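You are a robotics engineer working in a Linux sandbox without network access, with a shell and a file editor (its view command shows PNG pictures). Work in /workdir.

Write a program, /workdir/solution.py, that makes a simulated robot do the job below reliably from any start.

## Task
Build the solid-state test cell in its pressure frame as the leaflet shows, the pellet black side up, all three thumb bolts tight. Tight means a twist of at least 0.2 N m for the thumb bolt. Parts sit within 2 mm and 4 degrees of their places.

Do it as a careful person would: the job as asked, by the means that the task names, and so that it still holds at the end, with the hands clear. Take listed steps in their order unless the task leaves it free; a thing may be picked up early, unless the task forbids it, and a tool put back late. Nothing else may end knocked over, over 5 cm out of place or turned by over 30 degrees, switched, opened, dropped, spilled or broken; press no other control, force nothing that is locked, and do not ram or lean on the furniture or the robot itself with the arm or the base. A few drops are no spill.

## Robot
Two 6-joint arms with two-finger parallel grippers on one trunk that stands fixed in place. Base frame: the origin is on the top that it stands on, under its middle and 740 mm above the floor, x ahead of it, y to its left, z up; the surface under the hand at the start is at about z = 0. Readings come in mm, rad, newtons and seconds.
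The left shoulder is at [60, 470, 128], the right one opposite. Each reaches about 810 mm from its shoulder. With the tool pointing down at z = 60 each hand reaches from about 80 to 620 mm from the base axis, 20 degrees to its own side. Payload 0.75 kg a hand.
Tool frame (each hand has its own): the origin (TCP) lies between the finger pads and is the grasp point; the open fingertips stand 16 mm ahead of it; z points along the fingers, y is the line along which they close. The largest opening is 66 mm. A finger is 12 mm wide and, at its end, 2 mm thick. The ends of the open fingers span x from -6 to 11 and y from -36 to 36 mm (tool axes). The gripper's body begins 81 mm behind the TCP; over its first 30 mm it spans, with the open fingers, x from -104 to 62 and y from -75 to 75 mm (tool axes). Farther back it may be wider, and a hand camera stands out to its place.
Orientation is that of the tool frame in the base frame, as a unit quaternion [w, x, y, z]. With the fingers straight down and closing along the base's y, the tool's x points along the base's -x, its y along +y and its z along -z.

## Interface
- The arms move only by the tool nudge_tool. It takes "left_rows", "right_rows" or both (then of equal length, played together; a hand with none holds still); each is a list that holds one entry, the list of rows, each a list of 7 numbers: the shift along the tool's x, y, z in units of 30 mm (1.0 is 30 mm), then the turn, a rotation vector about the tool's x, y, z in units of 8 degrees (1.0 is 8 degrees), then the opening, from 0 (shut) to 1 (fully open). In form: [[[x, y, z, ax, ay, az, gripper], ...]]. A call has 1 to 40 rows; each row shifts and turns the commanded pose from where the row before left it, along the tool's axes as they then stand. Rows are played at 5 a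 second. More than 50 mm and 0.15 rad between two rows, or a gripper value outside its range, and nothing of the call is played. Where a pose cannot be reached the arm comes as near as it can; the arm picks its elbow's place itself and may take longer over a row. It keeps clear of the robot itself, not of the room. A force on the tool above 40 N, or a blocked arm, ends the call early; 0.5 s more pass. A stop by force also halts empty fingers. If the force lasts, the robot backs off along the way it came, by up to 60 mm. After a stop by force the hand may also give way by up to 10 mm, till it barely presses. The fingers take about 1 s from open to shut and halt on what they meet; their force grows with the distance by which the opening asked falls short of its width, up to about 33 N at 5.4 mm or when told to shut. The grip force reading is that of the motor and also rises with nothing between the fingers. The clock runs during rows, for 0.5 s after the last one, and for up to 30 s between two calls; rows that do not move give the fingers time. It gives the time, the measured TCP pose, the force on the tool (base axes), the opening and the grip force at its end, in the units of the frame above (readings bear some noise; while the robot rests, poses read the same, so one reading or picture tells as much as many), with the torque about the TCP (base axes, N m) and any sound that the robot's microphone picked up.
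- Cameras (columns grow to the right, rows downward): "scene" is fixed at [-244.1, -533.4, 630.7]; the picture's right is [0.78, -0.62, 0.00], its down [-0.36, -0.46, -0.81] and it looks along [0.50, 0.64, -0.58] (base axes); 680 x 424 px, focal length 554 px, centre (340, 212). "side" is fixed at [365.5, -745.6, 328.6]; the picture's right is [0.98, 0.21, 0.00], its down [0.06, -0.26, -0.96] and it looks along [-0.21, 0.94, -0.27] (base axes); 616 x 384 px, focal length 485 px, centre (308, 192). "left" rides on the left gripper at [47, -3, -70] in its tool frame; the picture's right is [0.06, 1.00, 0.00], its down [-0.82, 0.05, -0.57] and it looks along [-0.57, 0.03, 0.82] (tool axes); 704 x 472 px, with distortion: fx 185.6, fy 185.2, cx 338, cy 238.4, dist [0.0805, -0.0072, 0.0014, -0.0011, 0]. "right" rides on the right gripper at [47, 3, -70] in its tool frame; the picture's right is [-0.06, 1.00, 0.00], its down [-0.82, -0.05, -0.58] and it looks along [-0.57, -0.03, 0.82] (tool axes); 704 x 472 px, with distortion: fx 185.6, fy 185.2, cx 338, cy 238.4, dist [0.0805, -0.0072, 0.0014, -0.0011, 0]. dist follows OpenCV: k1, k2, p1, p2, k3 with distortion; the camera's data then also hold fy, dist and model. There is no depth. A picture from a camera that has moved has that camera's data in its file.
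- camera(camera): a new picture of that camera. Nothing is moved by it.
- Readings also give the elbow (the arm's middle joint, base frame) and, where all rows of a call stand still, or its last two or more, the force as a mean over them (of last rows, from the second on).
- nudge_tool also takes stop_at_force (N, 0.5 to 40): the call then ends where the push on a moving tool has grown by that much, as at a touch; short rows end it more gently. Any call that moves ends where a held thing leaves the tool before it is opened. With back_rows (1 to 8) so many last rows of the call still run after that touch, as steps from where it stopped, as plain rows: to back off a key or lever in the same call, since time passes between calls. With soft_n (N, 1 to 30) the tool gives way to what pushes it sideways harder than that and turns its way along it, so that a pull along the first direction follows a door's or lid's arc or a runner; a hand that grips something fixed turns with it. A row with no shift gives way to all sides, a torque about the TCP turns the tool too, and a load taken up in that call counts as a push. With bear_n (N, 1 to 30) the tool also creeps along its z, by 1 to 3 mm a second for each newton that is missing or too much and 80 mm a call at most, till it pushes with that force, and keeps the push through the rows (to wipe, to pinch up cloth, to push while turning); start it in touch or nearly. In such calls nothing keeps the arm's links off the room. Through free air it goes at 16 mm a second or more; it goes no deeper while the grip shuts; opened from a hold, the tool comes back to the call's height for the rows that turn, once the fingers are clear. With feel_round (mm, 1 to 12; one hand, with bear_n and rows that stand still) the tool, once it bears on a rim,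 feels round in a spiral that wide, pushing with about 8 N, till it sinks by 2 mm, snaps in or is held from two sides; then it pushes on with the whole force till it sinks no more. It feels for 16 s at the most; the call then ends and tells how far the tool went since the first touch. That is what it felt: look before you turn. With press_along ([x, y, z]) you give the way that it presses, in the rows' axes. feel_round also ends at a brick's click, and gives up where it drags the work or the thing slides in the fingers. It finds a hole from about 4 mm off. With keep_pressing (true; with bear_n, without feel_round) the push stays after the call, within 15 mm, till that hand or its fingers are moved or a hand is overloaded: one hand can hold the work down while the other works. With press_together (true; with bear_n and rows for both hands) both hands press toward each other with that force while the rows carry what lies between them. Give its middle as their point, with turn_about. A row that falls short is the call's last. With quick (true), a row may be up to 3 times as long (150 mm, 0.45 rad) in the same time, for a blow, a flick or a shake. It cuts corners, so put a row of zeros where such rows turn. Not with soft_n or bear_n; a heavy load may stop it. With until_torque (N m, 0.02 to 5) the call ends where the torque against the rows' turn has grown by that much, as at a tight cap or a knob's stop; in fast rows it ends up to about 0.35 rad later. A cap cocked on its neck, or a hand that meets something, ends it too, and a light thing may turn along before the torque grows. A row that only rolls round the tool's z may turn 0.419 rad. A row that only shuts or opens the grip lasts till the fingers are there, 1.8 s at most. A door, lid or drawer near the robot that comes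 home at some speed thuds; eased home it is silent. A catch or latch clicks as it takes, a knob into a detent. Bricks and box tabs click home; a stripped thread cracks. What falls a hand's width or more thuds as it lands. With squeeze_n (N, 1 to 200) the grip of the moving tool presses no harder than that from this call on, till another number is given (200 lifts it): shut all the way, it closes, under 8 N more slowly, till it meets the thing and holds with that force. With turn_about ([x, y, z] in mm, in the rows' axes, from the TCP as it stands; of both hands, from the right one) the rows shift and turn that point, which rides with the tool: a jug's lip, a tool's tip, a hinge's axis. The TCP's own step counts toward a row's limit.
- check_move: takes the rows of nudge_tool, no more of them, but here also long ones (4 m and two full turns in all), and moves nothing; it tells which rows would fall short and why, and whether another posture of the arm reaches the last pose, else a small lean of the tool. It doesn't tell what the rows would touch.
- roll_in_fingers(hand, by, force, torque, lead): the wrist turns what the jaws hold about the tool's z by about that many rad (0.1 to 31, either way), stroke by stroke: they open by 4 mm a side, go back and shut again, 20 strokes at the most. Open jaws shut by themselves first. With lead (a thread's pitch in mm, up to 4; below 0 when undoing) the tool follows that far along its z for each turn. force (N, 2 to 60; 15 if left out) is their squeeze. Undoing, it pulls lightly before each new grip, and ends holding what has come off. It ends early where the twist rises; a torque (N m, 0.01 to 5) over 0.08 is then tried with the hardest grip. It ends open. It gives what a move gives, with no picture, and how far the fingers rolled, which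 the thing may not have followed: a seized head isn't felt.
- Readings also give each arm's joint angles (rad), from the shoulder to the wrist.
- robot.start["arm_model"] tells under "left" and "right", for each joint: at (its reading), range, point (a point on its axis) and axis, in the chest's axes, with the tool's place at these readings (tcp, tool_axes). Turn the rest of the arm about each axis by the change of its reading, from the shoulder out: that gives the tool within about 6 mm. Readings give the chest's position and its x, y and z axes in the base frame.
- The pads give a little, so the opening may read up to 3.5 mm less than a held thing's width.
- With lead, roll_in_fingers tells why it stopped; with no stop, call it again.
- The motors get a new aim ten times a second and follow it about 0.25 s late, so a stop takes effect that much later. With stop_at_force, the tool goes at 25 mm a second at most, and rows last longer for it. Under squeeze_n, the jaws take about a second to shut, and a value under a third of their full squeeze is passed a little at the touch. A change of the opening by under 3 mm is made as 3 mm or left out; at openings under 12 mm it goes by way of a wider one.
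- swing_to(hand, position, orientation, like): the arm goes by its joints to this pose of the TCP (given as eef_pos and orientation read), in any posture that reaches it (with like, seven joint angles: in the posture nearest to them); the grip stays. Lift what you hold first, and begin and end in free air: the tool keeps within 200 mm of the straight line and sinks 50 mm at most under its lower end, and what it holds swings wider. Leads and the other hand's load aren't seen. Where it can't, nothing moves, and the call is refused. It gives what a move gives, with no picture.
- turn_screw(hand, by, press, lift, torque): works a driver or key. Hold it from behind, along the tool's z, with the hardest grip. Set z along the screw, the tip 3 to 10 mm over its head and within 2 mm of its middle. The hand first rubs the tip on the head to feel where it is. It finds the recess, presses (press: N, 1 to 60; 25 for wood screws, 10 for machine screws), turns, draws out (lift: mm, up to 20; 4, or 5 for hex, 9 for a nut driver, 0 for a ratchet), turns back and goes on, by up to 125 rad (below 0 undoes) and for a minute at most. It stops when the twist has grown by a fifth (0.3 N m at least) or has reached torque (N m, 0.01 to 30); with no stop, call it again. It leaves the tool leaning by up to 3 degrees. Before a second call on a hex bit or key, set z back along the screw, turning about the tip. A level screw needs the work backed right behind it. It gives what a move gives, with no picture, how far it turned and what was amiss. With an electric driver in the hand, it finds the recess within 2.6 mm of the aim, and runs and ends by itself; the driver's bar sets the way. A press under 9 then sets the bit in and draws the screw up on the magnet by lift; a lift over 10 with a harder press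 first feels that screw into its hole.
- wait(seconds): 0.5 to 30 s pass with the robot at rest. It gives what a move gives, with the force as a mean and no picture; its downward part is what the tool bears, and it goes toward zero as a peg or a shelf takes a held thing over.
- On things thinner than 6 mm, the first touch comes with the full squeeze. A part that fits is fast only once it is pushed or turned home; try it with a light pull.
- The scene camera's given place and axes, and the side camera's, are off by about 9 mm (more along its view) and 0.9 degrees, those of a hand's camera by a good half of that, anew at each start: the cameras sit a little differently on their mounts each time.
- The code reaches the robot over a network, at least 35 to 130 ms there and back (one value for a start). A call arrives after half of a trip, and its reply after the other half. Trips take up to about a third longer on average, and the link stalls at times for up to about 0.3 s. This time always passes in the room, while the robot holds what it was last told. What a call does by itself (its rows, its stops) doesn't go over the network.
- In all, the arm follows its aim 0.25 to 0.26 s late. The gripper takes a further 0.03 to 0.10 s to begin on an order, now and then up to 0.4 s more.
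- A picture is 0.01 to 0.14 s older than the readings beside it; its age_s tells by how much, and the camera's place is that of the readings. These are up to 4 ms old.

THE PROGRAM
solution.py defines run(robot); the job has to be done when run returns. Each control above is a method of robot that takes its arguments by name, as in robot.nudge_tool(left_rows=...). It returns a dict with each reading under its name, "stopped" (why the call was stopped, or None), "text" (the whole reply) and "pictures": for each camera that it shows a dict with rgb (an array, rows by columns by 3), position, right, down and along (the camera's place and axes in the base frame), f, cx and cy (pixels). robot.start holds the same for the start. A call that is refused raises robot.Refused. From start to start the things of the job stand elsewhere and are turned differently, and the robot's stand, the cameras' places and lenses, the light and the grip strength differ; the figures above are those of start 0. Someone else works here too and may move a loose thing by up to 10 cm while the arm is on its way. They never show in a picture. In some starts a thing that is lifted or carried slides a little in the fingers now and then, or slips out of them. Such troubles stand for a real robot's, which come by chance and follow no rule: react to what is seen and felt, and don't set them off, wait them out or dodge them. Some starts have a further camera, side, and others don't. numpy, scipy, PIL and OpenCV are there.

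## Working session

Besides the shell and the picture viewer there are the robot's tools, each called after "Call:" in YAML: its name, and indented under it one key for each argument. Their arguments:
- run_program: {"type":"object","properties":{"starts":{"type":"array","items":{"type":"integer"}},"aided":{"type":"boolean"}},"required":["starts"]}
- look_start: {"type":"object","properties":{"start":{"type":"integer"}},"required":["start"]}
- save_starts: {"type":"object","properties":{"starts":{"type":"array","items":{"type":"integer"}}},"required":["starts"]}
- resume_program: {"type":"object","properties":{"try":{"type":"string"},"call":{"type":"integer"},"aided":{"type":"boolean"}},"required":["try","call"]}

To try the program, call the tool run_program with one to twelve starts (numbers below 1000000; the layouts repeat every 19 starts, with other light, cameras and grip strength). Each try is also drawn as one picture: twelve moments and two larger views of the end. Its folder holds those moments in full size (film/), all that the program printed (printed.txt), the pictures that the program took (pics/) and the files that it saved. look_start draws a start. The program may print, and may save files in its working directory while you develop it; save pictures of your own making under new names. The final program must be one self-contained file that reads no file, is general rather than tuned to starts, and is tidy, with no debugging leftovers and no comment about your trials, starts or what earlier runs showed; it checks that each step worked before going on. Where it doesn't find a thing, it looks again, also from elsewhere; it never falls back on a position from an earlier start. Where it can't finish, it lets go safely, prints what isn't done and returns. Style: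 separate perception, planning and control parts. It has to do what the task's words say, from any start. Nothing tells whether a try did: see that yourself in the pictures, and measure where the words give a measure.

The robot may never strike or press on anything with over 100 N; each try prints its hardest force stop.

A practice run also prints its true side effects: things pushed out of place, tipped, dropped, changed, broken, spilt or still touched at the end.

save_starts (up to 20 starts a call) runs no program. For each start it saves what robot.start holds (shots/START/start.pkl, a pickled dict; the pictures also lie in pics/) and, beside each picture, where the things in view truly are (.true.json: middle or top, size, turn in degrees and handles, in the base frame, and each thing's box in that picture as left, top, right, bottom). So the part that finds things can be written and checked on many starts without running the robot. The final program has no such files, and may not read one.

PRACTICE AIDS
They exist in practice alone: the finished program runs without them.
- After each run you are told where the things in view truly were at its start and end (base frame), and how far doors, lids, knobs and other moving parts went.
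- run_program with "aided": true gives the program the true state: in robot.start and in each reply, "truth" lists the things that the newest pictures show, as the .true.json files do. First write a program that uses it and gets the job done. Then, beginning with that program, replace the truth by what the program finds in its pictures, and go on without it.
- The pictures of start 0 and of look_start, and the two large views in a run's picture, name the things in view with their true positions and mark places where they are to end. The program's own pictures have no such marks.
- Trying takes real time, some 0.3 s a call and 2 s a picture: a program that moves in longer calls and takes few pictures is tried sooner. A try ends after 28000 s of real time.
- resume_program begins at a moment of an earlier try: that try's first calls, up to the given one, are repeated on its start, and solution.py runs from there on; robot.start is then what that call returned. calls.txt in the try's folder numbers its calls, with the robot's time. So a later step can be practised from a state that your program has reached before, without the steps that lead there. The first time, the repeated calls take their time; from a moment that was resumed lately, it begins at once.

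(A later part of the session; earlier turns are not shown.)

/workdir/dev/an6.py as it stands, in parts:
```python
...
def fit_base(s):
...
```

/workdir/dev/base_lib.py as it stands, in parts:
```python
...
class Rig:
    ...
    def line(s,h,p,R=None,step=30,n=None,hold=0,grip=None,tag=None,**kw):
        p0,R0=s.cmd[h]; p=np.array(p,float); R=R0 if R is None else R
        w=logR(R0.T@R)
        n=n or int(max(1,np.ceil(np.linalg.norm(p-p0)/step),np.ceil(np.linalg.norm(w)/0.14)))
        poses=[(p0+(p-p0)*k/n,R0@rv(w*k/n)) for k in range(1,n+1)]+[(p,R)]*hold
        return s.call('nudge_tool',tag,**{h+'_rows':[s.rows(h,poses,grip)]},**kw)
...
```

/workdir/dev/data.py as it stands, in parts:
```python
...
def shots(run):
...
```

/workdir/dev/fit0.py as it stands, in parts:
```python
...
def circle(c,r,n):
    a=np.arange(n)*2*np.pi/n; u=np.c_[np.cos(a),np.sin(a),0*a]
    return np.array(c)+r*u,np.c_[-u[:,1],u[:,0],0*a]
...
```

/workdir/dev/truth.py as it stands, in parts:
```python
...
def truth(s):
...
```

```bash
cd /workdir; cat dev/data.py dev/fit0.py dev/an6.py dev/geo.py dev/truth.py dev/e3.py
```

```text
import sys; sys.path.insert(0,'/workdir/dev')
from base_lib import *
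from geo import *
def shots(run):
    L=pickle.load(open(f'/workdir/runs/{run}/log.pkl','rb')); out=[]; last=L[0]['r']; prev=None
    for e in L:
        if 'left_eef_pos' in e['r']: prev=last; last=e['r']
        if e['call']=='camera':
            h=e['kw']['camera']
            out.append(dict(h=h,tag=e['tag'],pic=e['r']['pictures'][h],truth=e['r'].get('truth'),q=np.array(last[h+'_joint angles'])[IDX],qprev=np.array(prev[h+'_joint angles'])[IDX],
               p=np.array(last[h+'_eef_pos']),R=Rq(last[h+'_orientation']),cmd=e['cmd'][h],kin=Kin(L[0]['r']['arm_model'][h])))
    return out
def sheet(ims,cols,name):
    while len(ims)%cols: ims.append(ims[0]*0)
    cv2.imwrite(name,np.vstack([np.hstack(ims[i:i+cols]) for i in range(0,len(ims),cols)]))
import numpy as np, cv2
from scipy.spatial.transform import Rotation as Rot
def rv(v): return cv2.Rodrigues(np.asarray(v,float))[0]
MIX=np.array([[.333,.333,.333],[-2.0,2.0,0],[.6,.6,-1.2]],np.float32)
class Pic:
    def __init__(s,p):
        s.rgb=p['rgb']; s.f=np.array([p['f'],p.get('fy',p['f'])]); s.c=np.array([p['cx'],p['cy']]); s.d=np.array(p.get('dist',[0]*5),float)
        im=p['rgb'].astype(np.float32)@MIX.T
        im[:,:,0]=cv2.GaussianBlur(im[:,:,0],(0,0),0.5); im[:,:,1:]=cv2.GaussianBlur(im[:,:,1:],(0,0),0.9)
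        s.im=im
    def px(s,Xc):
        x=Xc[...,:2]/np.maximum(Xc[...,2:],1e-3); r2=np.minimum((x*x).sum(-1,keepdims=True),12); k1,k2,p1,p2,_=s.d
        xy=x[...,:1]*x[...,1:]
        t=np.concatenate([2*p1*xy+p2*(r2+2*x[...,:1]**2),p1*(r2+2*x[...,1:]**2)+2*p2*xy],-1)
        return (x*(1+k1*r2+k2*r2*r2)+t)*s.f+s.c+OFF
    def edges(s,uv,n,reach):
        t=np.arange(-reach-1,reach+1.01,0.5); tg=n[:,::-1]*[1,-1]
        P=0
        for o in(-1,0,1):
            g=(uv+o*tg)[:,None]+t[None,:,None]*n[:,None]
            P=P+cv2.remap(s.im,g.astype(np.float32),None,cv2.INTER_CUBIC,borderMode=cv2.BORDER_REPLICATE)/3
        D=P[:,2:]-P[:,:-2]
        G=np.linalg.norm(D,axis=2)/(P[:,:,0].mean(1,keepdims=True)*0.5+40)
        a,b,c=G[:,:-2],G[:,1:-1],G[:,2:]
        peak=(b>=a)&(b>c)
        off=t[2:-2]+0.25*(a-c)/np.minimum(a-2*b+c,-1e-9)
        return off,np.where(peak,b,0),D[:,1:-1]
OFF=np.array([0.,0.])
def circle(c,r,n):
    a=np.arange(n)*2*np.pi/n; u=np.c_[np.cos(a),np.sin(a),0*a]
    return np.array(c)+r*u,np.c_[-u[:,1],u[:,0],0*a]
def rounded(corners,r,z,step):
    X=[];T=[];C=np.array(corners,float);m=len(C)
    for i in range(m):
        a,b,c=C[i],C[(i+1)%m],C[(i+2)%m]; d=(b-a)/np.linalg.norm(b-a); n=np.array([d[1],-d[0]])
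        for t in np.linspace(0,1,step): X.append(a+(b-a)*t+r*n);T.append(d)
        d2=(c-b)/np.linalg.norm(c-b); turn=np.arccos(d@d2)
        for t in np.linspace(0,turn,6)[1:-1]:
            nn=n*np.cos(t)+d*np.sin(t); X.append(b+r*nn);T.append([-nn[1],nn[0]])
    X=np.array(X);T=np.array(T)
    return np.c_[X,np.full(len(X),z)],np.c_[T,0*T[:,0]]
def fingers(pic):
    v=pic.rgb.max(2); m=(cv2.GaussianBlur(v,(0,0),1.5)<62).astype(np.uint8); m[:190]=0
    m=cv2.morphologyEx(m,cv2.MORPH_OPEN,np.ones((5,5),np.uint8))
    n,l,st,_=cv2.connectedComponentsWithStats(m); m=np.isin(l,[i for i in range(1,n) if st[i,4]>3000]).astype(np.uint8)
    return cv2.dilate(m,np.ones((9,9),np.uint8))
def match(pic,Xc,Tc,reach,mask=None,sig=None):
    uv=pic.px(Xc); tg=pic.px(Xc+0.1*Tc)-uv; tg/=np.linalg.norm(tg,axis=1,keepdims=True)+1e-12; n=np.c_[tg[:,1],-tg[:,0]]
    H,W=pic.rgb.shape[:2]
    ok=(uv[:,0]>3)&(uv[:,0]<W-4)&(uv[:,1]>3)&(uv[:,1]<H-4)&(Xc[:,2]>5)
    if mask is not None: ok&=mask[np.clip(uv[:,1].astype(int),0,H-1),np.clip(uv[:,0].astype(int),0,W-1)]==0
    off,G,D=pic.edges(uv,n,reach)
    sc=np.minimum(G,0.35)*np.exp(-0.5*(off/(sig or reach*0.7))**2)
    k=sc.argmax(1); i=np.arange(len(k))
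    w=np.clip((G[i,k]-0.03)/0.1,0,1)*ok
    return uv+n*off[i,k][:,None],n,w
def fit(pic,model,x0,prior,reaches=(8,5,3,2,2),mask=None):
    x=np.array(x0,float); x0=x.copy(); Pi=np.diag(1/np.array(prior,float)**2); h=np.minimum(np.array(prior)*1e-3,1e-2)
    for reach in reaches:
        Xc,Tc=model(x); e,n,w=match(pic,Xc,Tc,reach,mask)
        for it in range(4):
            r=((pic.px(model(x)[0])-e)*n).sum(1)
            J=np.array([(((pic.px(model(x+h[k]*np.eye(len(x))[k])[0])-e)*n).sum(1)-r)/h[k] for k in range(len(x))]).T
            s=max(0.3,reach*0.2*(0.7**it)); W=w/(1+(r/s)**2)**2/1.0
            A=J.T@(J*W[:,None])+Pi; x-=np.linalg.solve(A,J.T@(W*r)+Pi@(x-x0))
    r=((pic.px(model(x)[0])-e)*n).sum(1)
    return x,dict(r=r,w=w,e=e,n=n,inl=float((w*(np.abs(r)<0.7)).sum()),A=A,uv=pic.px(model(x)[0]))
def shift_search(pic,Xc,Tc,rng,mask=None):
    uv=pic.px(Xc); tg=pic.px(Xc+0.1*Tc)-uv; tg/=np.linalg.norm(tg,axis=1,keepdims=True); n=np.c_[tg[:,1],-tg[:,0]]
    im=cv2.GaussianBlur(pic.im,(0,0),1.5); gx=cv2.Sobel(im,-1,1,0)/8; gy=cv2.Sobel(im,-1,0,1)/8; L=im[:,:,:1]*.5+40
    gx/=L;gy/=L
    if mask is not None: gx[mask>0]=0;gy[mask>0]=0
    P=rng+1; gx=np.pad(gx,((P,P),(P,P),(0,0)));gy=np.pad(gy,((P,P),(P,P),(0,0))); S=np.zeros((2*rng+1,2*rng+1));H,W=pic.rgb.shape[:2]
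    for (u,v),nn in zip(np.round(uv).astype(int),n):
        if 0<=u<W and 0<=v<H:
            sl=(slice(v+1,v+2+2*rng),slice(u+1,u+2+2*rng)); S+=np.minimum(np.linalg.norm(gx[sl]*nn[0]+gy[sl]*nn[1],axis=2),0.06)-0.5*np.minimum(np.linalg.norm(gx[sl]*nn[1]-gy[sl]*nn[0],axis=2),0.06)
    k=np.unravel_index(S.argmax(),S.shape); return np.array([k[1]-rng,k[0]-rng])
from data import *
from fit0 import *
import sys
def base_model(half=62,rc=8,zt=21):
    a=half-rc
    return rounded([(a,-a),(a,a),(-a,a),(-a,-a)],rc,zt,30)
def fit_base(s):
    pic=Pic(s['pic']); t=[t for t in s['truth'] if t['name']=='pressure frame base']
    if not t: return None
    t=t[0]; Rb=rv([0,0,np.radians(t['yaw'])]); pb=np.r_[t['centre'][:2],0]
    X,T=base_model(); X=X@Rb.T+pb; T=T@Rb.T
    R0=Rot.from_matrix(camR(s['pic'])).as_matrix(); c0=np.array(s['pic']['position']); mask=fingers(pic)
    d=shift_search(pic,(X-c0)@R0.T,T@R0.T,35,mask)
    uv=pic.px((pb+[0,0,21]-c0)@R0.T); a=ray(s['pic'],uv)[0]@R0.T; b=ray(s['pic'],uv+d)[0]@R0.T
    R1=rv(np.cross(a,b))@R0
    def model(x): R=R1@rv(x[3:]).T; return (X-c0-x[:3])@R.T,T@R.T
    x,info=fit(pic,model,np.zeros(6),[15,15,15,.1,.1,.1],(10,8,5,3,2,2),mask)
    s['Rc']=R1@rv(x[3:]).T; s['c']=c0+x[:3]; s['info']=info; s['P']=pic; s['Rb']=Rb; s['pb']=pb; s['R0']=R0; s['mask']=mask
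    return s
if __name__=='__main__':
    np.set_printoptions(linewidth=200,suppress=True,precision=2)
    S=[x for x in shots('011_start0') if x['tag']=='base']; ims=[]
    for s in S:
        fit_base(s); i=s['info']
        print(s['h'],s['q'],s['c']-s['pic']['position'],np.degrees(logR(s['Rc'].T@s['R0'])),round(i['inl']),np.median(np.abs(i['r'][i['w']>.5])).round(2))
        g=np.stack(np.meshgrid(np.arange(-70,70,.25),np.arange(-70,70,.25)),-1); W=np.dstack([g,np.full(g.shape[:2],21)])@s['Rb'].T+s['pb']
        ims.append(cv2.remap(s['pic']['rgb'][:,:,::-1],s['P'].px((W-s['c'])@s['Rc'].T).astype(np.float32),None,cv2.INTER_CUBIC))
    m=np.median(ims,0).astype(np.uint8)
    sheet([m,ims[2],ims[-1],ims[0]],2,'tmp/a.png')
import numpy as np, cv2, json, pickle
from scipy.spatial.transform import Rotation as Rot
def camR(p): return np.array([p['right'],p['down'],p['along']],float)
def K(p): return np.array([[p['f'],0,p['cx']],[0,p.get('fy',p['f']),p['cy']],[0,0,1.]])
def dist(p): return np.array(p.get('dist',[0,0,0,0,0]),float)
def proj(p,X):
    X=np.atleast_2d(np.array(X,float))
    Xc=(X-np.array(p['position']))@camR(p).T
    return cv2.projectPoints(Xc,np.zeros(3),np.zeros(3),K(p),dist(p))[0][:,0]
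def ray(p,uv):
    n=cv2.undistortPointsIter(np.array(uv,float).reshape(-1,1,2),K(p),dist(p),None,None,(3,50,1e-9))[:,0]
    d=np.c_[n,np.ones(len(n))]@camR(p)
    return d/np.linalg.norm(d,axis=1,keepdims=True)
def hit(p,uv,z):
    d=ray(p,uv); o=np.array(p['position'])
    return o+d*((z-o[2])/d[:,2:3])
def tri(ps,uvs):
    A=np.zeros((3,3));b=np.zeros(3)
    for p,uv in zip(ps,uvs):
        d=ray(p,uv)[0];M=np.eye(3)-np.outer(d,d);A+=M;b+=M@np.array(p['position'])
    return np.linalg.solve(A,b)
import json,numpy as np
def truth(s):
    seen={}
    for c in ['scene','side','left','right']:
        try: t=json.load(open(f'/workdir/shots/{s}/pics/000_{c}.true.json'))
        except FileNotFoundError: continue
        for th in t['things']: seen[(th['name'],tuple(th['centre']))]=th
    T={}
    for (n,c),th in sorted(seen.items()): T.setdefault(n,[]).append(th)
    return T
@guarded
def run(robot,g):
    T={}
    for t in robot.start['truth']: T.setdefault(t['name'],[]).append(np.array(t['centre']))
    tall=np.array(T['spacer sleeve']+T['thumb bolt'])[:,:2]
    park={'left':[250,420,280,0,0],'right':[250,-420,280,0,0]}
    for h in park: g.jump(h,park[h])
    def ok(h,v):
        v=np.array(v,float);R=g.R(h,v); w=v[:3]-200*R[:,2]
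        return abs(nat(h,w))<74 and np.linalg.norm(w-np.r_[SH[h],128])<585 and np.linalg.norm(v[:2])>140
    jobs={'left':[],'right':[]}
    for name,z in (('white insulator cup',50),('steel piston',70),('cell body',70),('brass piston',55),('cell pellet',58),('seal ring',58),
                   ('steel jacket',55),('pressure plate',60),('black insulator cap',50),('spacer sleeve',150),('thumb bolt',155)):
        if name not in T: continue
        c=T[name][0]
        jobs['left' if c[1]>-10 else 'right'].append((name,c,z))
    def visit(h,name,vs):
        first=True
        for v in vs:
            v=np.array(v,float); w=v.copy(); w[2]=max(165,v[2])
            if not ok(h,v) or (first and not ok(h,w)): continue
            if first:
                s=g.st[h].copy(); s[2]=max(s[2],165)
                if not ok(h,s): s[2]=g.st[h][2]
                g.go(h,s,w,v)
            else: g.go(h,v)
            first=False
            g.call('camera',name,camera=h)
    for h in jobs:
        for name,c,z in jobs[h]:
            if c[0]>400: continue
            if np.linalg.norm(tall-c[:2],axis=1).min()<170 and z<100: z=100
            vs=[]
            for k,(roll,back,tilt) in enumerate(((-50,0,0),(10,25,25),(60,-25,0))):
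                yaw=np.radians(nat(h,c)+roll); p=c[:2]-back*np.array([np.cos(yaw),np.sin(yaw)])
                vs.append(np.r_[p,z+(10 if tilt else 0),roll,tilt])
            visit(h,name,vs)
        b=T['pressure frame base'][0]; vs=[]
        for roll,tilt,z,back in ((-120,0,150,0),(-60,20,140,20),(0,0,130,0),(0,30,150,60),(0,-15,160,-30),(60,20,140,20),(120,0,150,0),(60,0,200,70),(0,0,220,80),(-60,0,200,70),(0,0,95,0)):
            yaw=np.radians(nat(h,b)+roll); p=b[:2]-back*np.array([np.cos(yaw),np.sin(yaw)])
            vs.append(np.r_[p,z,roll,tilt])
        visit(h,'base',vs)
        s=g.st[h].copy(); s[2]=165
        g.go(h,s,park[h])
        sg=1 if h=='left' else -1
        for v in ([330,300*sg,260,0,0],[200,250*sg,260,0,-15],[250,150*sg,220,0,0],[300,400*sg,250,-60*sg,0]):
            if ok(h,v): g.go(h,v); g.call('camera','survey',camera=h)
        g.go(h,park[h])
```

View /workdir/start0/pics/000_scene.png

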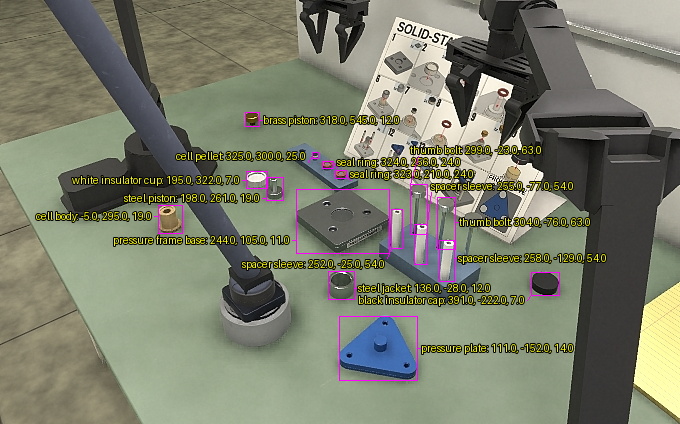

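View /workdir/tmp/a.png

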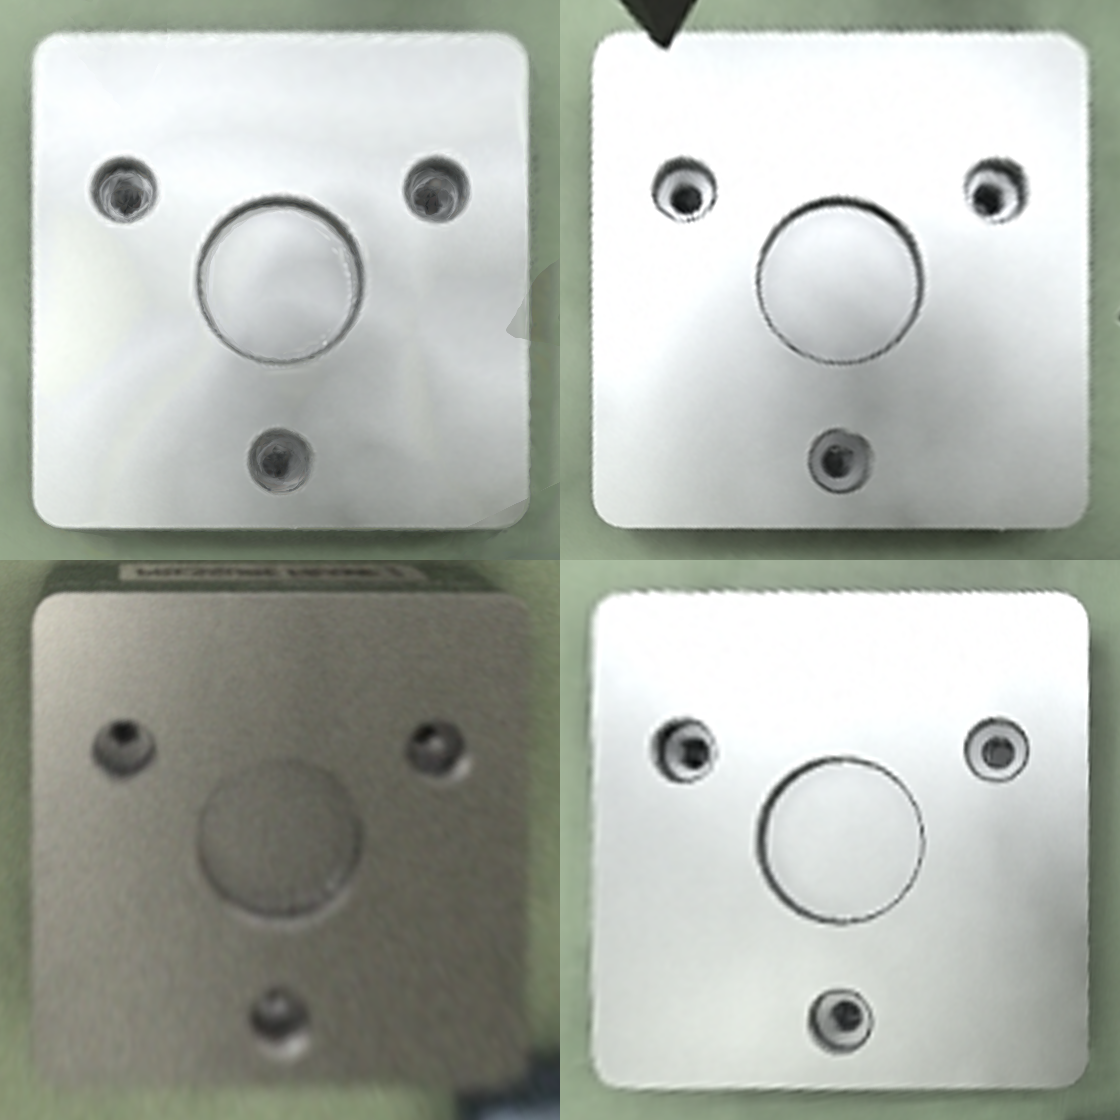

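```bash
cd /workdir; cat > dev/lay.py <<'E'
import sys; sys.path.insert(0,'dev')
from truth import *
import cv2
ims=[]
for s in range(19):
    T=truth(s); im=np.full((400,520,3),255,np.uint8)
    f=lambda p:(int(260-p[1]*0.42),int(300-p[0]*0.42))
    for n,L in T.items():
        for t in L:
            c=t['centre']; r=max(2,int(t['size'][0]/2*0.42))
            col=(0,0,0)
            if 'sleeve' in n: col=(0,150,0)
            if 'bolt' in n: col=(0,0,200)
            if 'base' in n: col=(200,0,0)
            cv2.circle(im,f(c),r,col,1)
            ab={'white insulator cup':'cup','steel piston':'pis','cell body':'body','steel jacket':'jac','brass piston':'brs','black insulator cap':'cap','pressure plate':'plate','cell pellet':'pel'}.get(n)
            if ab: cv2.putText(im,ab,(f(c)[0]+r,f(c)[1]),0,0.35,(0,0,0))
    for sg in(1,-1):
        a=np.radians(76.5); cv2.line(im,f((60,470*sg)),f((60+700*np.cos(a),470*sg-sg*700*np.sin(a))),(180,180,180))
        cv2.circle(im,f((60,470*sg)),4,(0,0,0),-1); cv2.circle(im,f((60,470*sg)),int(571*.42),(220,220,220),1)
    cv2.circle(im,f((0,0)),int(45*.42),(0,0,0),-1)
    cv2.putText(im,'L%d'%s,(5,20),0,0.7,(0,0,0)); cv2.rectangle(im,(0,0),(519,399),(0,0,0)); ims.append(im)
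ims.append(ims[0]*0)
cv2.imwrite('tmp/lay0.png',np.vstack([np.hstack(ims[i:i+3]) for i in range(0,9,3)]))
cv2.imwrite('tmp/lay1.png',np.vstack([np.hstack(ims[i:i+3]) for i in range(9,18,3)]))
E
python3 dev/lay.py
```

```text
(no output)
```

View /workdir/tmp/lay0.png

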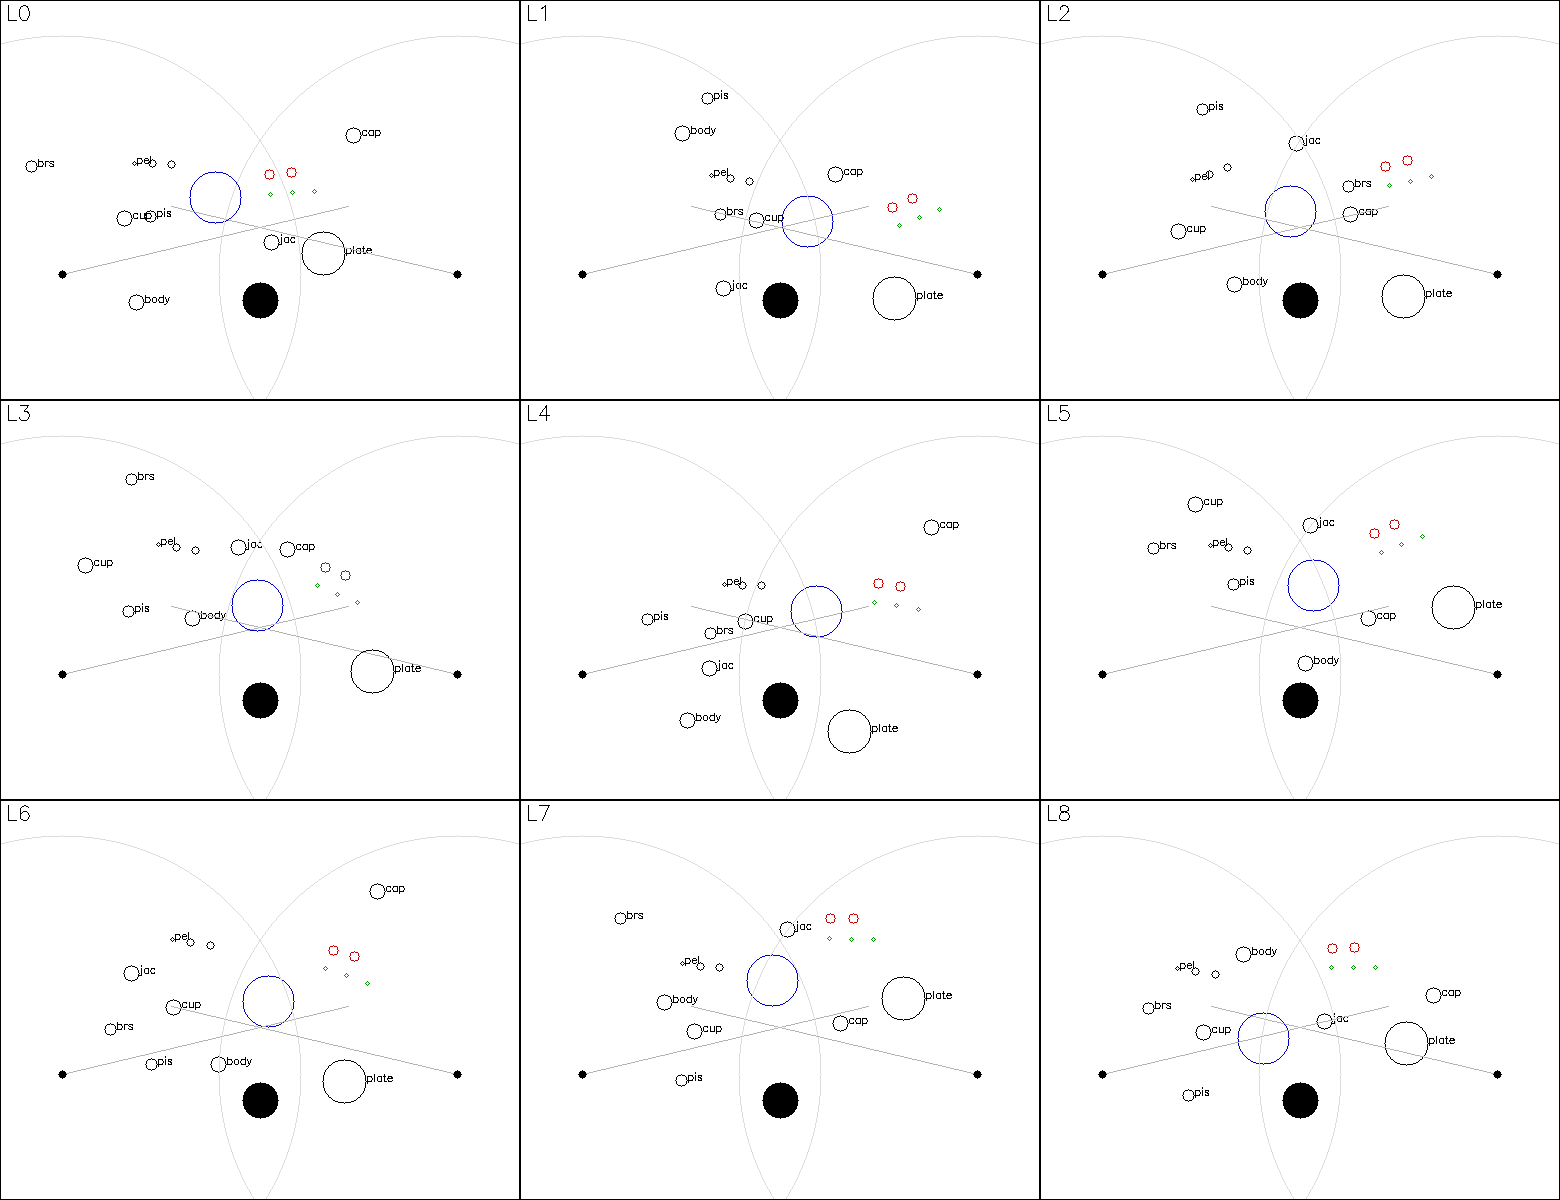

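View /workdir/tmp/lay1.png

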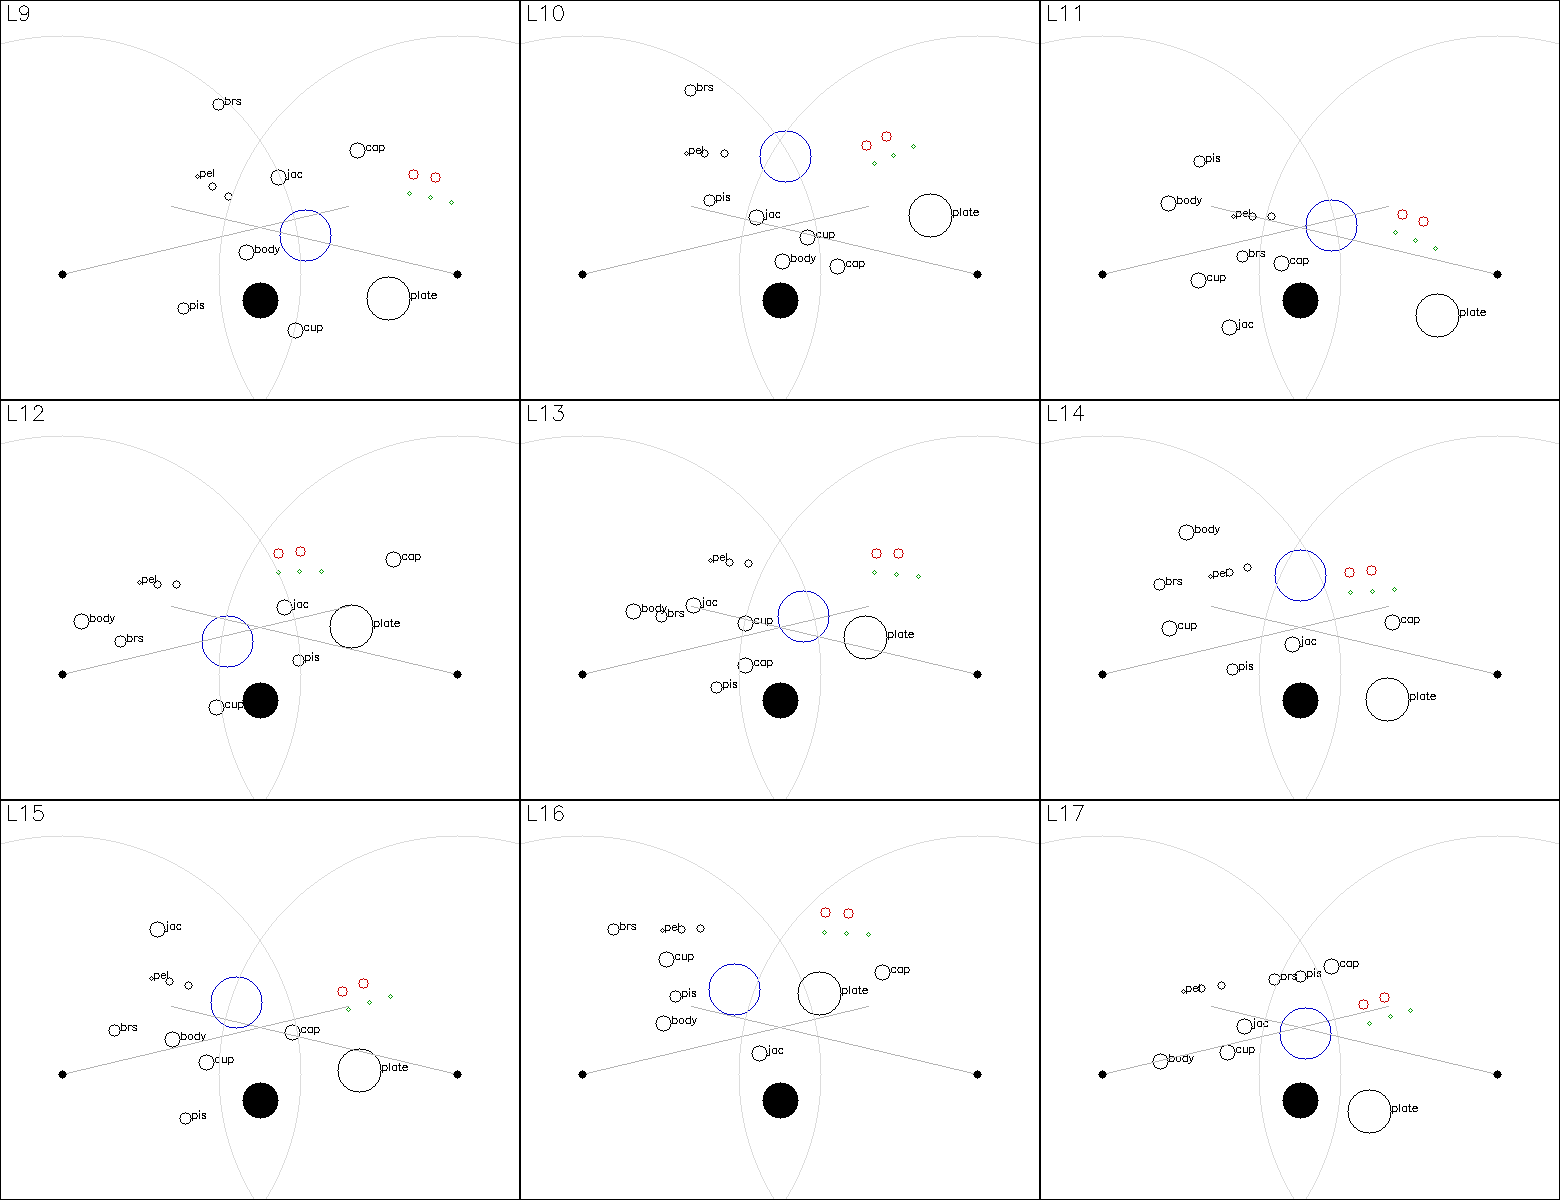

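```bash
cd /workdir; cat dev/e4.py dev/e5.py; for r in 007_start0 008_start4 010_start4; do echo == $r; head -c 2500 runs/$r/printed.txt; done; python3 - <<'E'
import pickle,numpy as np
s=pickle.load(open('shots/0/start.pkl','rb'))
print(s.keys()); print(s['arm_model']['left'])
E
```

```text
@guarded
def run(robot,g):
    park={'left':[250,420,280,0,0],'right':[250,-420,280,0,0]}
    for h in park: g.jump(h,park[h])
    for h,sg in (('left',-1),('right',1)):
      for rad,z in ((200,20),(300,20),(300,170),(400,60)):
        for a in (70,76,80,90,100,115,130,-76,-90):
            p=np.r_[SH[h]+rad*np.array([np.cos(np.radians(a)),sg*np.sin(np.radians(a))]),z]
            R=down(sg*a)
            p0,R0=g.cmd[h]
            row=[float(x) for x in np.r_[R0.T@(p-p0)/30,logR(R0.T@R)/np.radians(8),1]]
            try:
                r=robot.check_move(**{h+'_rows':[[row]]}); t=r['text']
            except robot.Refused as e: t='REF '+str(e)
            print(h,rad,z,a,p.round(),t[:330].replace('\n',' | '))
    print(r.keys())
@guarded
def run(robot,g):
    park={'left':[250,420,280,0,0],'right':[250,-420,280,0,0]}
    for h in park: g.jump(h,park[h])
    h='left';sg=-1
    def sw(p,R,like=None):
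        try:
            kw=dict(like=like) if like else {}
            r=robot.swing_to(hand=h,position=[float(a) for a in p],orientation=quat(R),**kw); print('  OK',r[h+'_joint angles'],r[h+'_eef_pos'],r['stopped']); g.jump(h,park[h])
        except robot.Refused as e: print('  REF',e)
    print('far'); sw([1200,400,200],down(0))
    print('mast'); sw([-30,0,100],down(0))
    for a in (85,100,115,130,150,170):
        p=np.r_[SH[h]+300*np.array([np.cos(np.radians(a)),sg*np.sin(np.radians(a))]),200]
        print(a,p.round()); sw(p,down(sg*a))
    k=g.kin[h]
    def chk(qs):
        p0,R0=g.cmd[h]; rows=[]
        for q in qs:
            p,R=k.fk(np.array(q))
            rows.append([float(x) for x in np.r_[R0.T@(p-p0)/30,logR(R0.T@R)/np.radians(8),1]]); p0,R0=p,R
        return robot.check_move(**{h+'_rows':[rows]})['text'][:260]
    for q1,q2,q4 in ((-1.2,1.2,1.5),(-0.6,0.6,1.2),(0.0,0.3,1.2),(0.6,0.3,1.2),(1.0,0.2,1.0),(-1.6,2.2,1.5)):
        q0=g.q(h); qa=np.array([0.5,q1,q2,0,q4,0])
        qs=[q0+(qa-q0)*t for t in np.linspace(0.1,1,10)]+[[a,q1,q2,0,q4,0] for a in np.arange(1.0,2.4,0.05)]
        try: print(q1,q2,chk(qs))
        except robot.Refused as e: print('REF',e)
== 007_start0
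SHORT None 0.007, -0.129, 0.992, -0.004]
right_force: [0.2, 0.2, 0.7]
right_moment: [0.0, 0.03, 0.01]
right_opening: 66.1
right_finger_force: 0.1
right_joint angles: [0.265, -0.511, 0.0, 1.89, -0.005, 1.78, 0.005]
right_elbow: [-32.0, -495.1, 418.9]
left joints allow a turn about the tool's z of: [2.967, -2.967]
chest position: [0.0, 0.1, 128.0]
chest axes: [[1.0, 0.0, 0.0], [0.0, 1.0, 0.0], [0.0, 0.0, 1.0]]
Traceback (most recent call last):
  File "solution.py", line 95, in run
    try: body(robot,g)
         ~~~~^^^^^^^^^
  File "solution.py", line 120, in run
    g.go(h,s,w,v)
    ~~~~^^^^^^^^^
  File "solution.py", line 89, in go
    print('SHORT',r['stopped'],r['text'][-400:]); s.jump(h,s.st[h]); break
                                                  ~~~~~~^^^^^^^^^^^
  File "solution.py", line 74, in jump
    v=np.array(v,float); s.st[h]=v; return s.swing(h,v[:3],s.R(h,v))
                                           ~~~~~~~^^^^^^^^^^^^^^^^^^
  File "solution.py", line 52, in swing
    return s.call('swing_to',tag,hand=h,position=[float(a) for a in p],orientation=quat(R),like=[float(a) for a in np.insert(q,2,0)])
           ~~~~~~^^^^^^^^^^^^^^^^^^^^^^^^^^^^^^^^^^^^^^^^^^^^^^^^^^^^^^^^^^^^^^^^^^^^^^^^^^^^^^^^^^^^^^^^^^^^^^^^^^^^^^^^^^^^^^^^^^^^
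  File "solution.py", line 43, in call
    r=getattr(s.robot,name)(**kw)
Refused: it found no way there; nothing moved
== 008_start4
left 200 20 70 [128. 282.  20.] every row is in reach
left 200 20 76 [108. 276.  20.] every row is in reach
left 200 20 80 [ 95. 273.  20.] left hand would fall short: row 1 (row 1: the arm would meet the robot's body; short by 21.0 mm and 0.07 rad; no clear posture reaches the last pose from here; it does with the tool turned by [-0.052, 0.262, 0.0] rad about the base axes)
left 200 20 90 [ 60. 270.  20.] left hand would fall short: row 1 (row 1: the arm would meet the robot's body; short by 75.0 mm and 0.262 rad; no clear posture reaches the last pose from here; it does with the tool turned by [0.0, 0.262, 0.0] rad about the base axes)
left 200 20 100 [ 25. 273.  20.] left hand would fall short: row 1 (row 1: the arm would meet the robot's body; short by 117.0 mm and 0.471 rad; no clear posture reaches the last pose from here; it does with the tool turned by [0.087, 0.524, 0.0] rad about the base axes)
left 200 20 115 [-25. 289.  20.] left hand would fall short: row 1 (row 1: the arm would meet the robot's body; short by 167.0 mm and 0.716 rad; no clear posture reaches the last pose from here)
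left 200 20 130 [-69. 317.  20.] left hand would fall short: row 1 (row 1: the arm would meet the robot's body; short by 203.0 mm and 0.96 rad; no clear posture reaches the last pose from here)
left 200 20 -76 [108. 664.  20.] left hand would fall short: row 1 (row 1: the arm would meet the robot's body; short by 61.0 mm and 0.244 rad; no clear posture reaches the last pose from here; it does with the tool turned by [0.07, 0.262, 0.0] rad about the base axes)
left 200 20 -90 [ 60. 670.  20.] left hand would fall short: row 1 (row 1: the arm would meet the robot's body; short by 123.0 mm and 0.541 rad; no clear posture reaches the last pose from here; it does with the tool turned by [0.0, 0.524, 0.0] rad about the base axes)
left 300 20 70 [163. 188.  20.] every row is in reach
left 300 20 76 [133. 179.  20.] every row is in reach
left 300 20 80 [112. 175.  20.] left hand would fall short: row 1 (row 1: the arm would meet the robot's body; short by 34.0 mm and 0.105 rad; no clear posture reaches the last pose from here; it does with the tool turned by [-0.052, 0.262, 0.0] rad about the base axes)
left 300 20 90 [ 60. 170.  20.] left hand would fall short: row 1 (row 1: the arm would meet the robot's body; short by 116.0 mm and 0.384 rad; no clear posture reaches the last pose from here; it does with the tool turned by [0.0, 0.524, 0.0] rad about the base axes)
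left == 010_start4
far
  REF it found no way there; nothing moved
mast
  REF it found no way there; nothing moved
85 [ 86. 171. 200.]
  REF it found no way there; nothing moved
100 [  8. 175. 200.]
  REF it found no way there; nothing moved
115 [-67. 198. 200.]
  REF it found no way there; nothing moved
130 [-133.  240.  200.]
  REF it found no way there; nothing moved
150 [-200.  320.  200.]
  REF it found no way there; nothing moved
170 [-235.  418.  200.]
  REF it found no way there; nothing moved
-1.2 1.2 left hand would fall short: row 19, 20, 21, 22, 23, 24, 25, 26, 27, 28, 29, 30, 31, 32, 33, 34, 35, 36, 37, 38 (row 19: the arm would meet the robot's body; short by 4.0 mm and 0.07 rad; no clear posture reaches the last pose from here)
-0.6 0.6 left hand would fall short: row 19, 20, 21, 22, 23, 24, 25, 26, 27, 28, 29, 30, 31, 32, 33, 34, 35, 36, 37, 38 (row 19: the arm would meet the robot's body; short by 4.0 mm and 0.07 rad; no clear posture reaches the last pose from here; it does with the tool t
0.0 0.3 left hand would fall short: row 19, 20, 21, 22, 23, 24, 25, 26, 27, 28, 29, 30, 31, 32, 33, 34, 35, 36, 37, 38 (row 19: the arm would meet the robot's body; short by 20.0 mm and 0.052 rad; no clear posture reaches the last pose from here; it does with the tool
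0.6 0.3 left hand would fall short: row 18, 19, 20, 21, 22, 23, 24, 25, 26, 27, 28, 29, 30, 31, 32, 33, 34, 35, 36, 37, 38 (row 18: the arm would meet the robot's body; short by 5.0 mm and 0.0 rad; no clear posture reaches the last pose from here)
1.0 0.2 left hand would fall short: row 10, 18, 19, 20, 21, 22, 23, 24, 25, 26, 27, 28, 29, 30, 31, 32, 33, 34, 35, 36, 37, 38 (row 10: the arm is stretched; short by 12.0 mm and 0.017 rad; no clear posture reaches the last pose from here)
-1.6 2.2 left hand would fall short: row 10, 11, 12, 13, 14, 15, 16, 17, 18, 19, 20, 21, 22, 23, 24, 25, 26, 27, 28, 29, 30, 31, 32, 33, 34, 35, 36, 37, 38 (row 10: the arm would meet the robot's body; short by 9.0 mm and 0.07 rad; no clear posture reaches the last pos
dict_keys(['stopped', 'text', 'time_s', 'left_eef_pos', 'left_orientation', 'left_force', 'left_moment', 'left_opening', 'left_finger_force', 'left_joint angles', 'left_elbow', 'right_eef_pos', 'right_orientation', 'right_force', 'right_moment', 'right_opening', 'right_finger_force', 'right_joint angles', 'right_elbow', 'chest position', 'chest axes', 'pictures', 'arm_model'])
{'at': [0.58713, 0.00367, 0.0, 1.48475, 0.00035, 1.67499, 0.58521], 'range': [[-3.05433, 3.05433], [-1.81514, 1.22173], [0.0, 0.0], [0.03491, 3.10669], [-3.05433, 3.05433], [-1.8326, 2.19911], [-3.05433, 3.05433]], 'point': [[60.0, 470.0, -48.0], [60.0, 470.0, 0.0], [60.0, 470.0, 0.0], [110.5, 436.4, 299.8], [276.4, 326.0, 316.3], [359.4, 270.8, 324.5], [357.5, 272.0, 219.8]], 'axis': [[0.0, 0.0, -1.0], [0.5539, 0.8326, 0.0], [0.0, 0.0, 0.0], [0.5539, 0.8326, 0.0], [-0.8297, 0.5521, -0.0823], [0.554, 0.8325, -0.0004], [0.0184, -0.0117, 0.9998]], 'slides': [False, False, False, False, False, False, False], 'tcp': [355.8, 273.1, 124.8], 'tool_axes': [[-0.9998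, 0.001, 0.0176], [0.0012, 0.9999, 0.0117], [-0.0176, 0.0117, -0.9998]]}
```

```bash
cd /workdir; cat > dev/an7.py <<'E'
from an6 import *
np.set_printoptions(linewidth=200,suppress=True,precision=2)
out={}
for st in (0,5,7,10,14,16):
    S=shots(f'011_start{st}'); keep=[]
    for s in S:
        try:
            if fit_base(s) is None: continue
        except Exception as e: continue
        i=s['info']; good=i['w']>.5
        if i['inl']>55:
            keep.append({k:s[k] for k in('h','tag','q','qprev','p','R','c','Rc','Rb','pb','R0','kin','cmd')}|dict(info=i,pic={k:v for k,v in s['pic'].items() if k!='rgb'}))
    print(st,len(S),[(s['h'][0],s['tag'][:4],round(s['info']['inl'])) for s in keep])
    out[st]=keep
pickle.dump(out,open('tmp/basefits.pkl','wb'))
E
time python3 dev/an7.py
```

```text
0 43 [('l', 'whit', 101), ('l', 'cell', 66), ('l', 'seal', 68), ('l', 'seal', 58), ('l', 'base', 136), ('l', 'base', 128), ('l', 'base', 132), ('l', 'base', 134), ('l', 'base', 135), ('l', 'base', 121), ('l', 'base', 131), ('l', 'base', 136), ('l', 'base', 136), ('l', 'base', 123), ('l', 'surv', 136), ('l', 'surv', 136), ('l', 'surv', 136), ('l', 'surv', 81), ('r', 'blac', 85), ('r', 'spac', 79), ('r', 'spac', 88), ('r', 'spac', 82), ('r', 'thum', 95), ('r', 'thum', 66), ('r', 'thum', 83), ('r', 'base', 108), ('r', 'surv', 103)]
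5 49 [('l', 'stee', 97), ('l', 'cell', 61), ('l', 'seal', 77), ('l', 'base', 130), ('l', 'base', 120), ('l', 'base', 117), ('l', 'base', 125), ('l', 'base', 136), ('l', 'base', 127), ('l', 'base', 110), ('l', 'surv', 81), ('l', 'surv', 85), ('l', 'surv', 74), ('l', 'surv', 71), ('r', 'pres', 118), ('r', 'blac', 61), ('r', 'blac', 101), ('r', 'blac', 80), ('r', 'spac', 98), ('r', 'spac', 95), ('r', 'thum', 114), ('r', 'thum', 66), ('r', 'base', 132), ('r', 'base', 127), ('r', 'base', 124), ('r', 'base', 133), ('r', 'base', 122), ('r', 'base', 128), ('r', 'base', 135), ('r', 'base', 105), ('r', 'base', 124), ('r', 'surv', 85), ('r', 'surv', 131), ('r', 'surv', 94), ('r', 'surv', 121)]
7 45 [('l', 'cell', 95), ('l', 'cell', 93), ('l', 'seal', 93), ('l', 'base', 136), ('l', 'base', 126), ('l', 'base', 124), ('l', 'base', 109), ('l', 'base', 120), ('l', 'base', 110), ('l', 'base', 121), ('l', 'base', 136), ('l', 'base', 128), ('l', 'base', 112), ('l', 'surv', 79), ('l', 'surv', 115), ('l', 'surv', 97), ('l', 'surv', 85), ('r', 'pres', 84), ('r', 'blac', 97), ('r', 'spac', 89), ('r', 'spac', 78), ('r', 'base', 123), ('r', 'base', 131), ('r', 'base', 130), ('r', 'base', 130), ('r', 'base', 96), ('r', 'base', 123), ('r', 'base', 106), ('r', 'surv', 115), ('r', 'surv', 76), ('r', 'surv', 116)]
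10 42 [('l', 'stee', 100), ('l', 'cell', 118), ('l', 'seal', 109), ('l', 'stee', 75), ('l', 'base', 88), ('l', 'base', 131), ('l', 'base', 101), ('l', 'base', 121), ('l', 'base', 115), ('l', 'surv', 133), ('l', 'surv', 136), ('l', 'surv', 109), ('r', 'pres', 89), ('r', 'spac', 89), ('r', 'thum', 61), ('r', 'thum', 110), ('r', 'base', 91), ('r', 'base', 107), ('r', 'base', 116), ('r', 'base', 116), ('r', 'base', 132), ('r', 'base', 117), ('r', 'base', 111), ('r', 'base', 123), ('r', 'surv', 106), ('r', 'surv', 110), ('r', 'surv', 117)]
14 52 [('l', 'whit', 92), ('l', 'cell', 69), ('l', 'bras', 112), ('l', 'cell', 112), ('l', 'seal', 115), ('l', 'base', 128), ('l', 'base', 110), ('l', 'base', 114), ('l', 'base', 121), ('l', 'base', 112), ('l', 'base', 122), ('l', 'base', 121), ('l', 'base', 136), ('l', 'base', 128), ('l', 'base', 103), ('l', 'surv', 136), ('l', 'surv', 123), ('l', 'surv', 121), ('r', 'blac', 84), ('r', 'spac', 98), ('r', 'spac', 113), ('r', 'spac', 83), ('r', 'thum', 104), ('r', 'thum', 86), ('r', 'thum', 86), ('r', 'base', 129), ('r', 'base', 125), ('r', 'base', 124), ('r', 'base', 90), ('r', 'base', 134), ('r', 'base', 136), ('r', 'base', 109), ('r', 'base', 129), ('r', 'surv', 111), ('r', 'surv', 106), ('r', 'surv', 108)]
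16 38 [('l', 'whit', 73), ('l', 'stee', 72), ('l', 'cell', 93), ('l', 'base', 114), ('l', 'base', 129), ('l', 'base', 124), ('l', 'base', 68), ('l', 'base', 102), ('l', 'base', 114), ('l', 'base', 117), ('l', 'base', 136), ('l', 'base', 131), ('l', 'base', 60), ('l', 'surv', 105), ('l', 'surv', 136), ('l', 'surv', 136), ('l', 'surv', 95), ('r', 'pres', 105), ('r', 'blac', 96), ('r', 'spac', 68), ('r', 'spac', 109), ('r', 'base', 116), ('r', 'surv', 117), ('r', 'surv', 86), ('r', 'surv', 97)]
real	0m25.570s
user	0m23.750s
sys	0m1.035s
```

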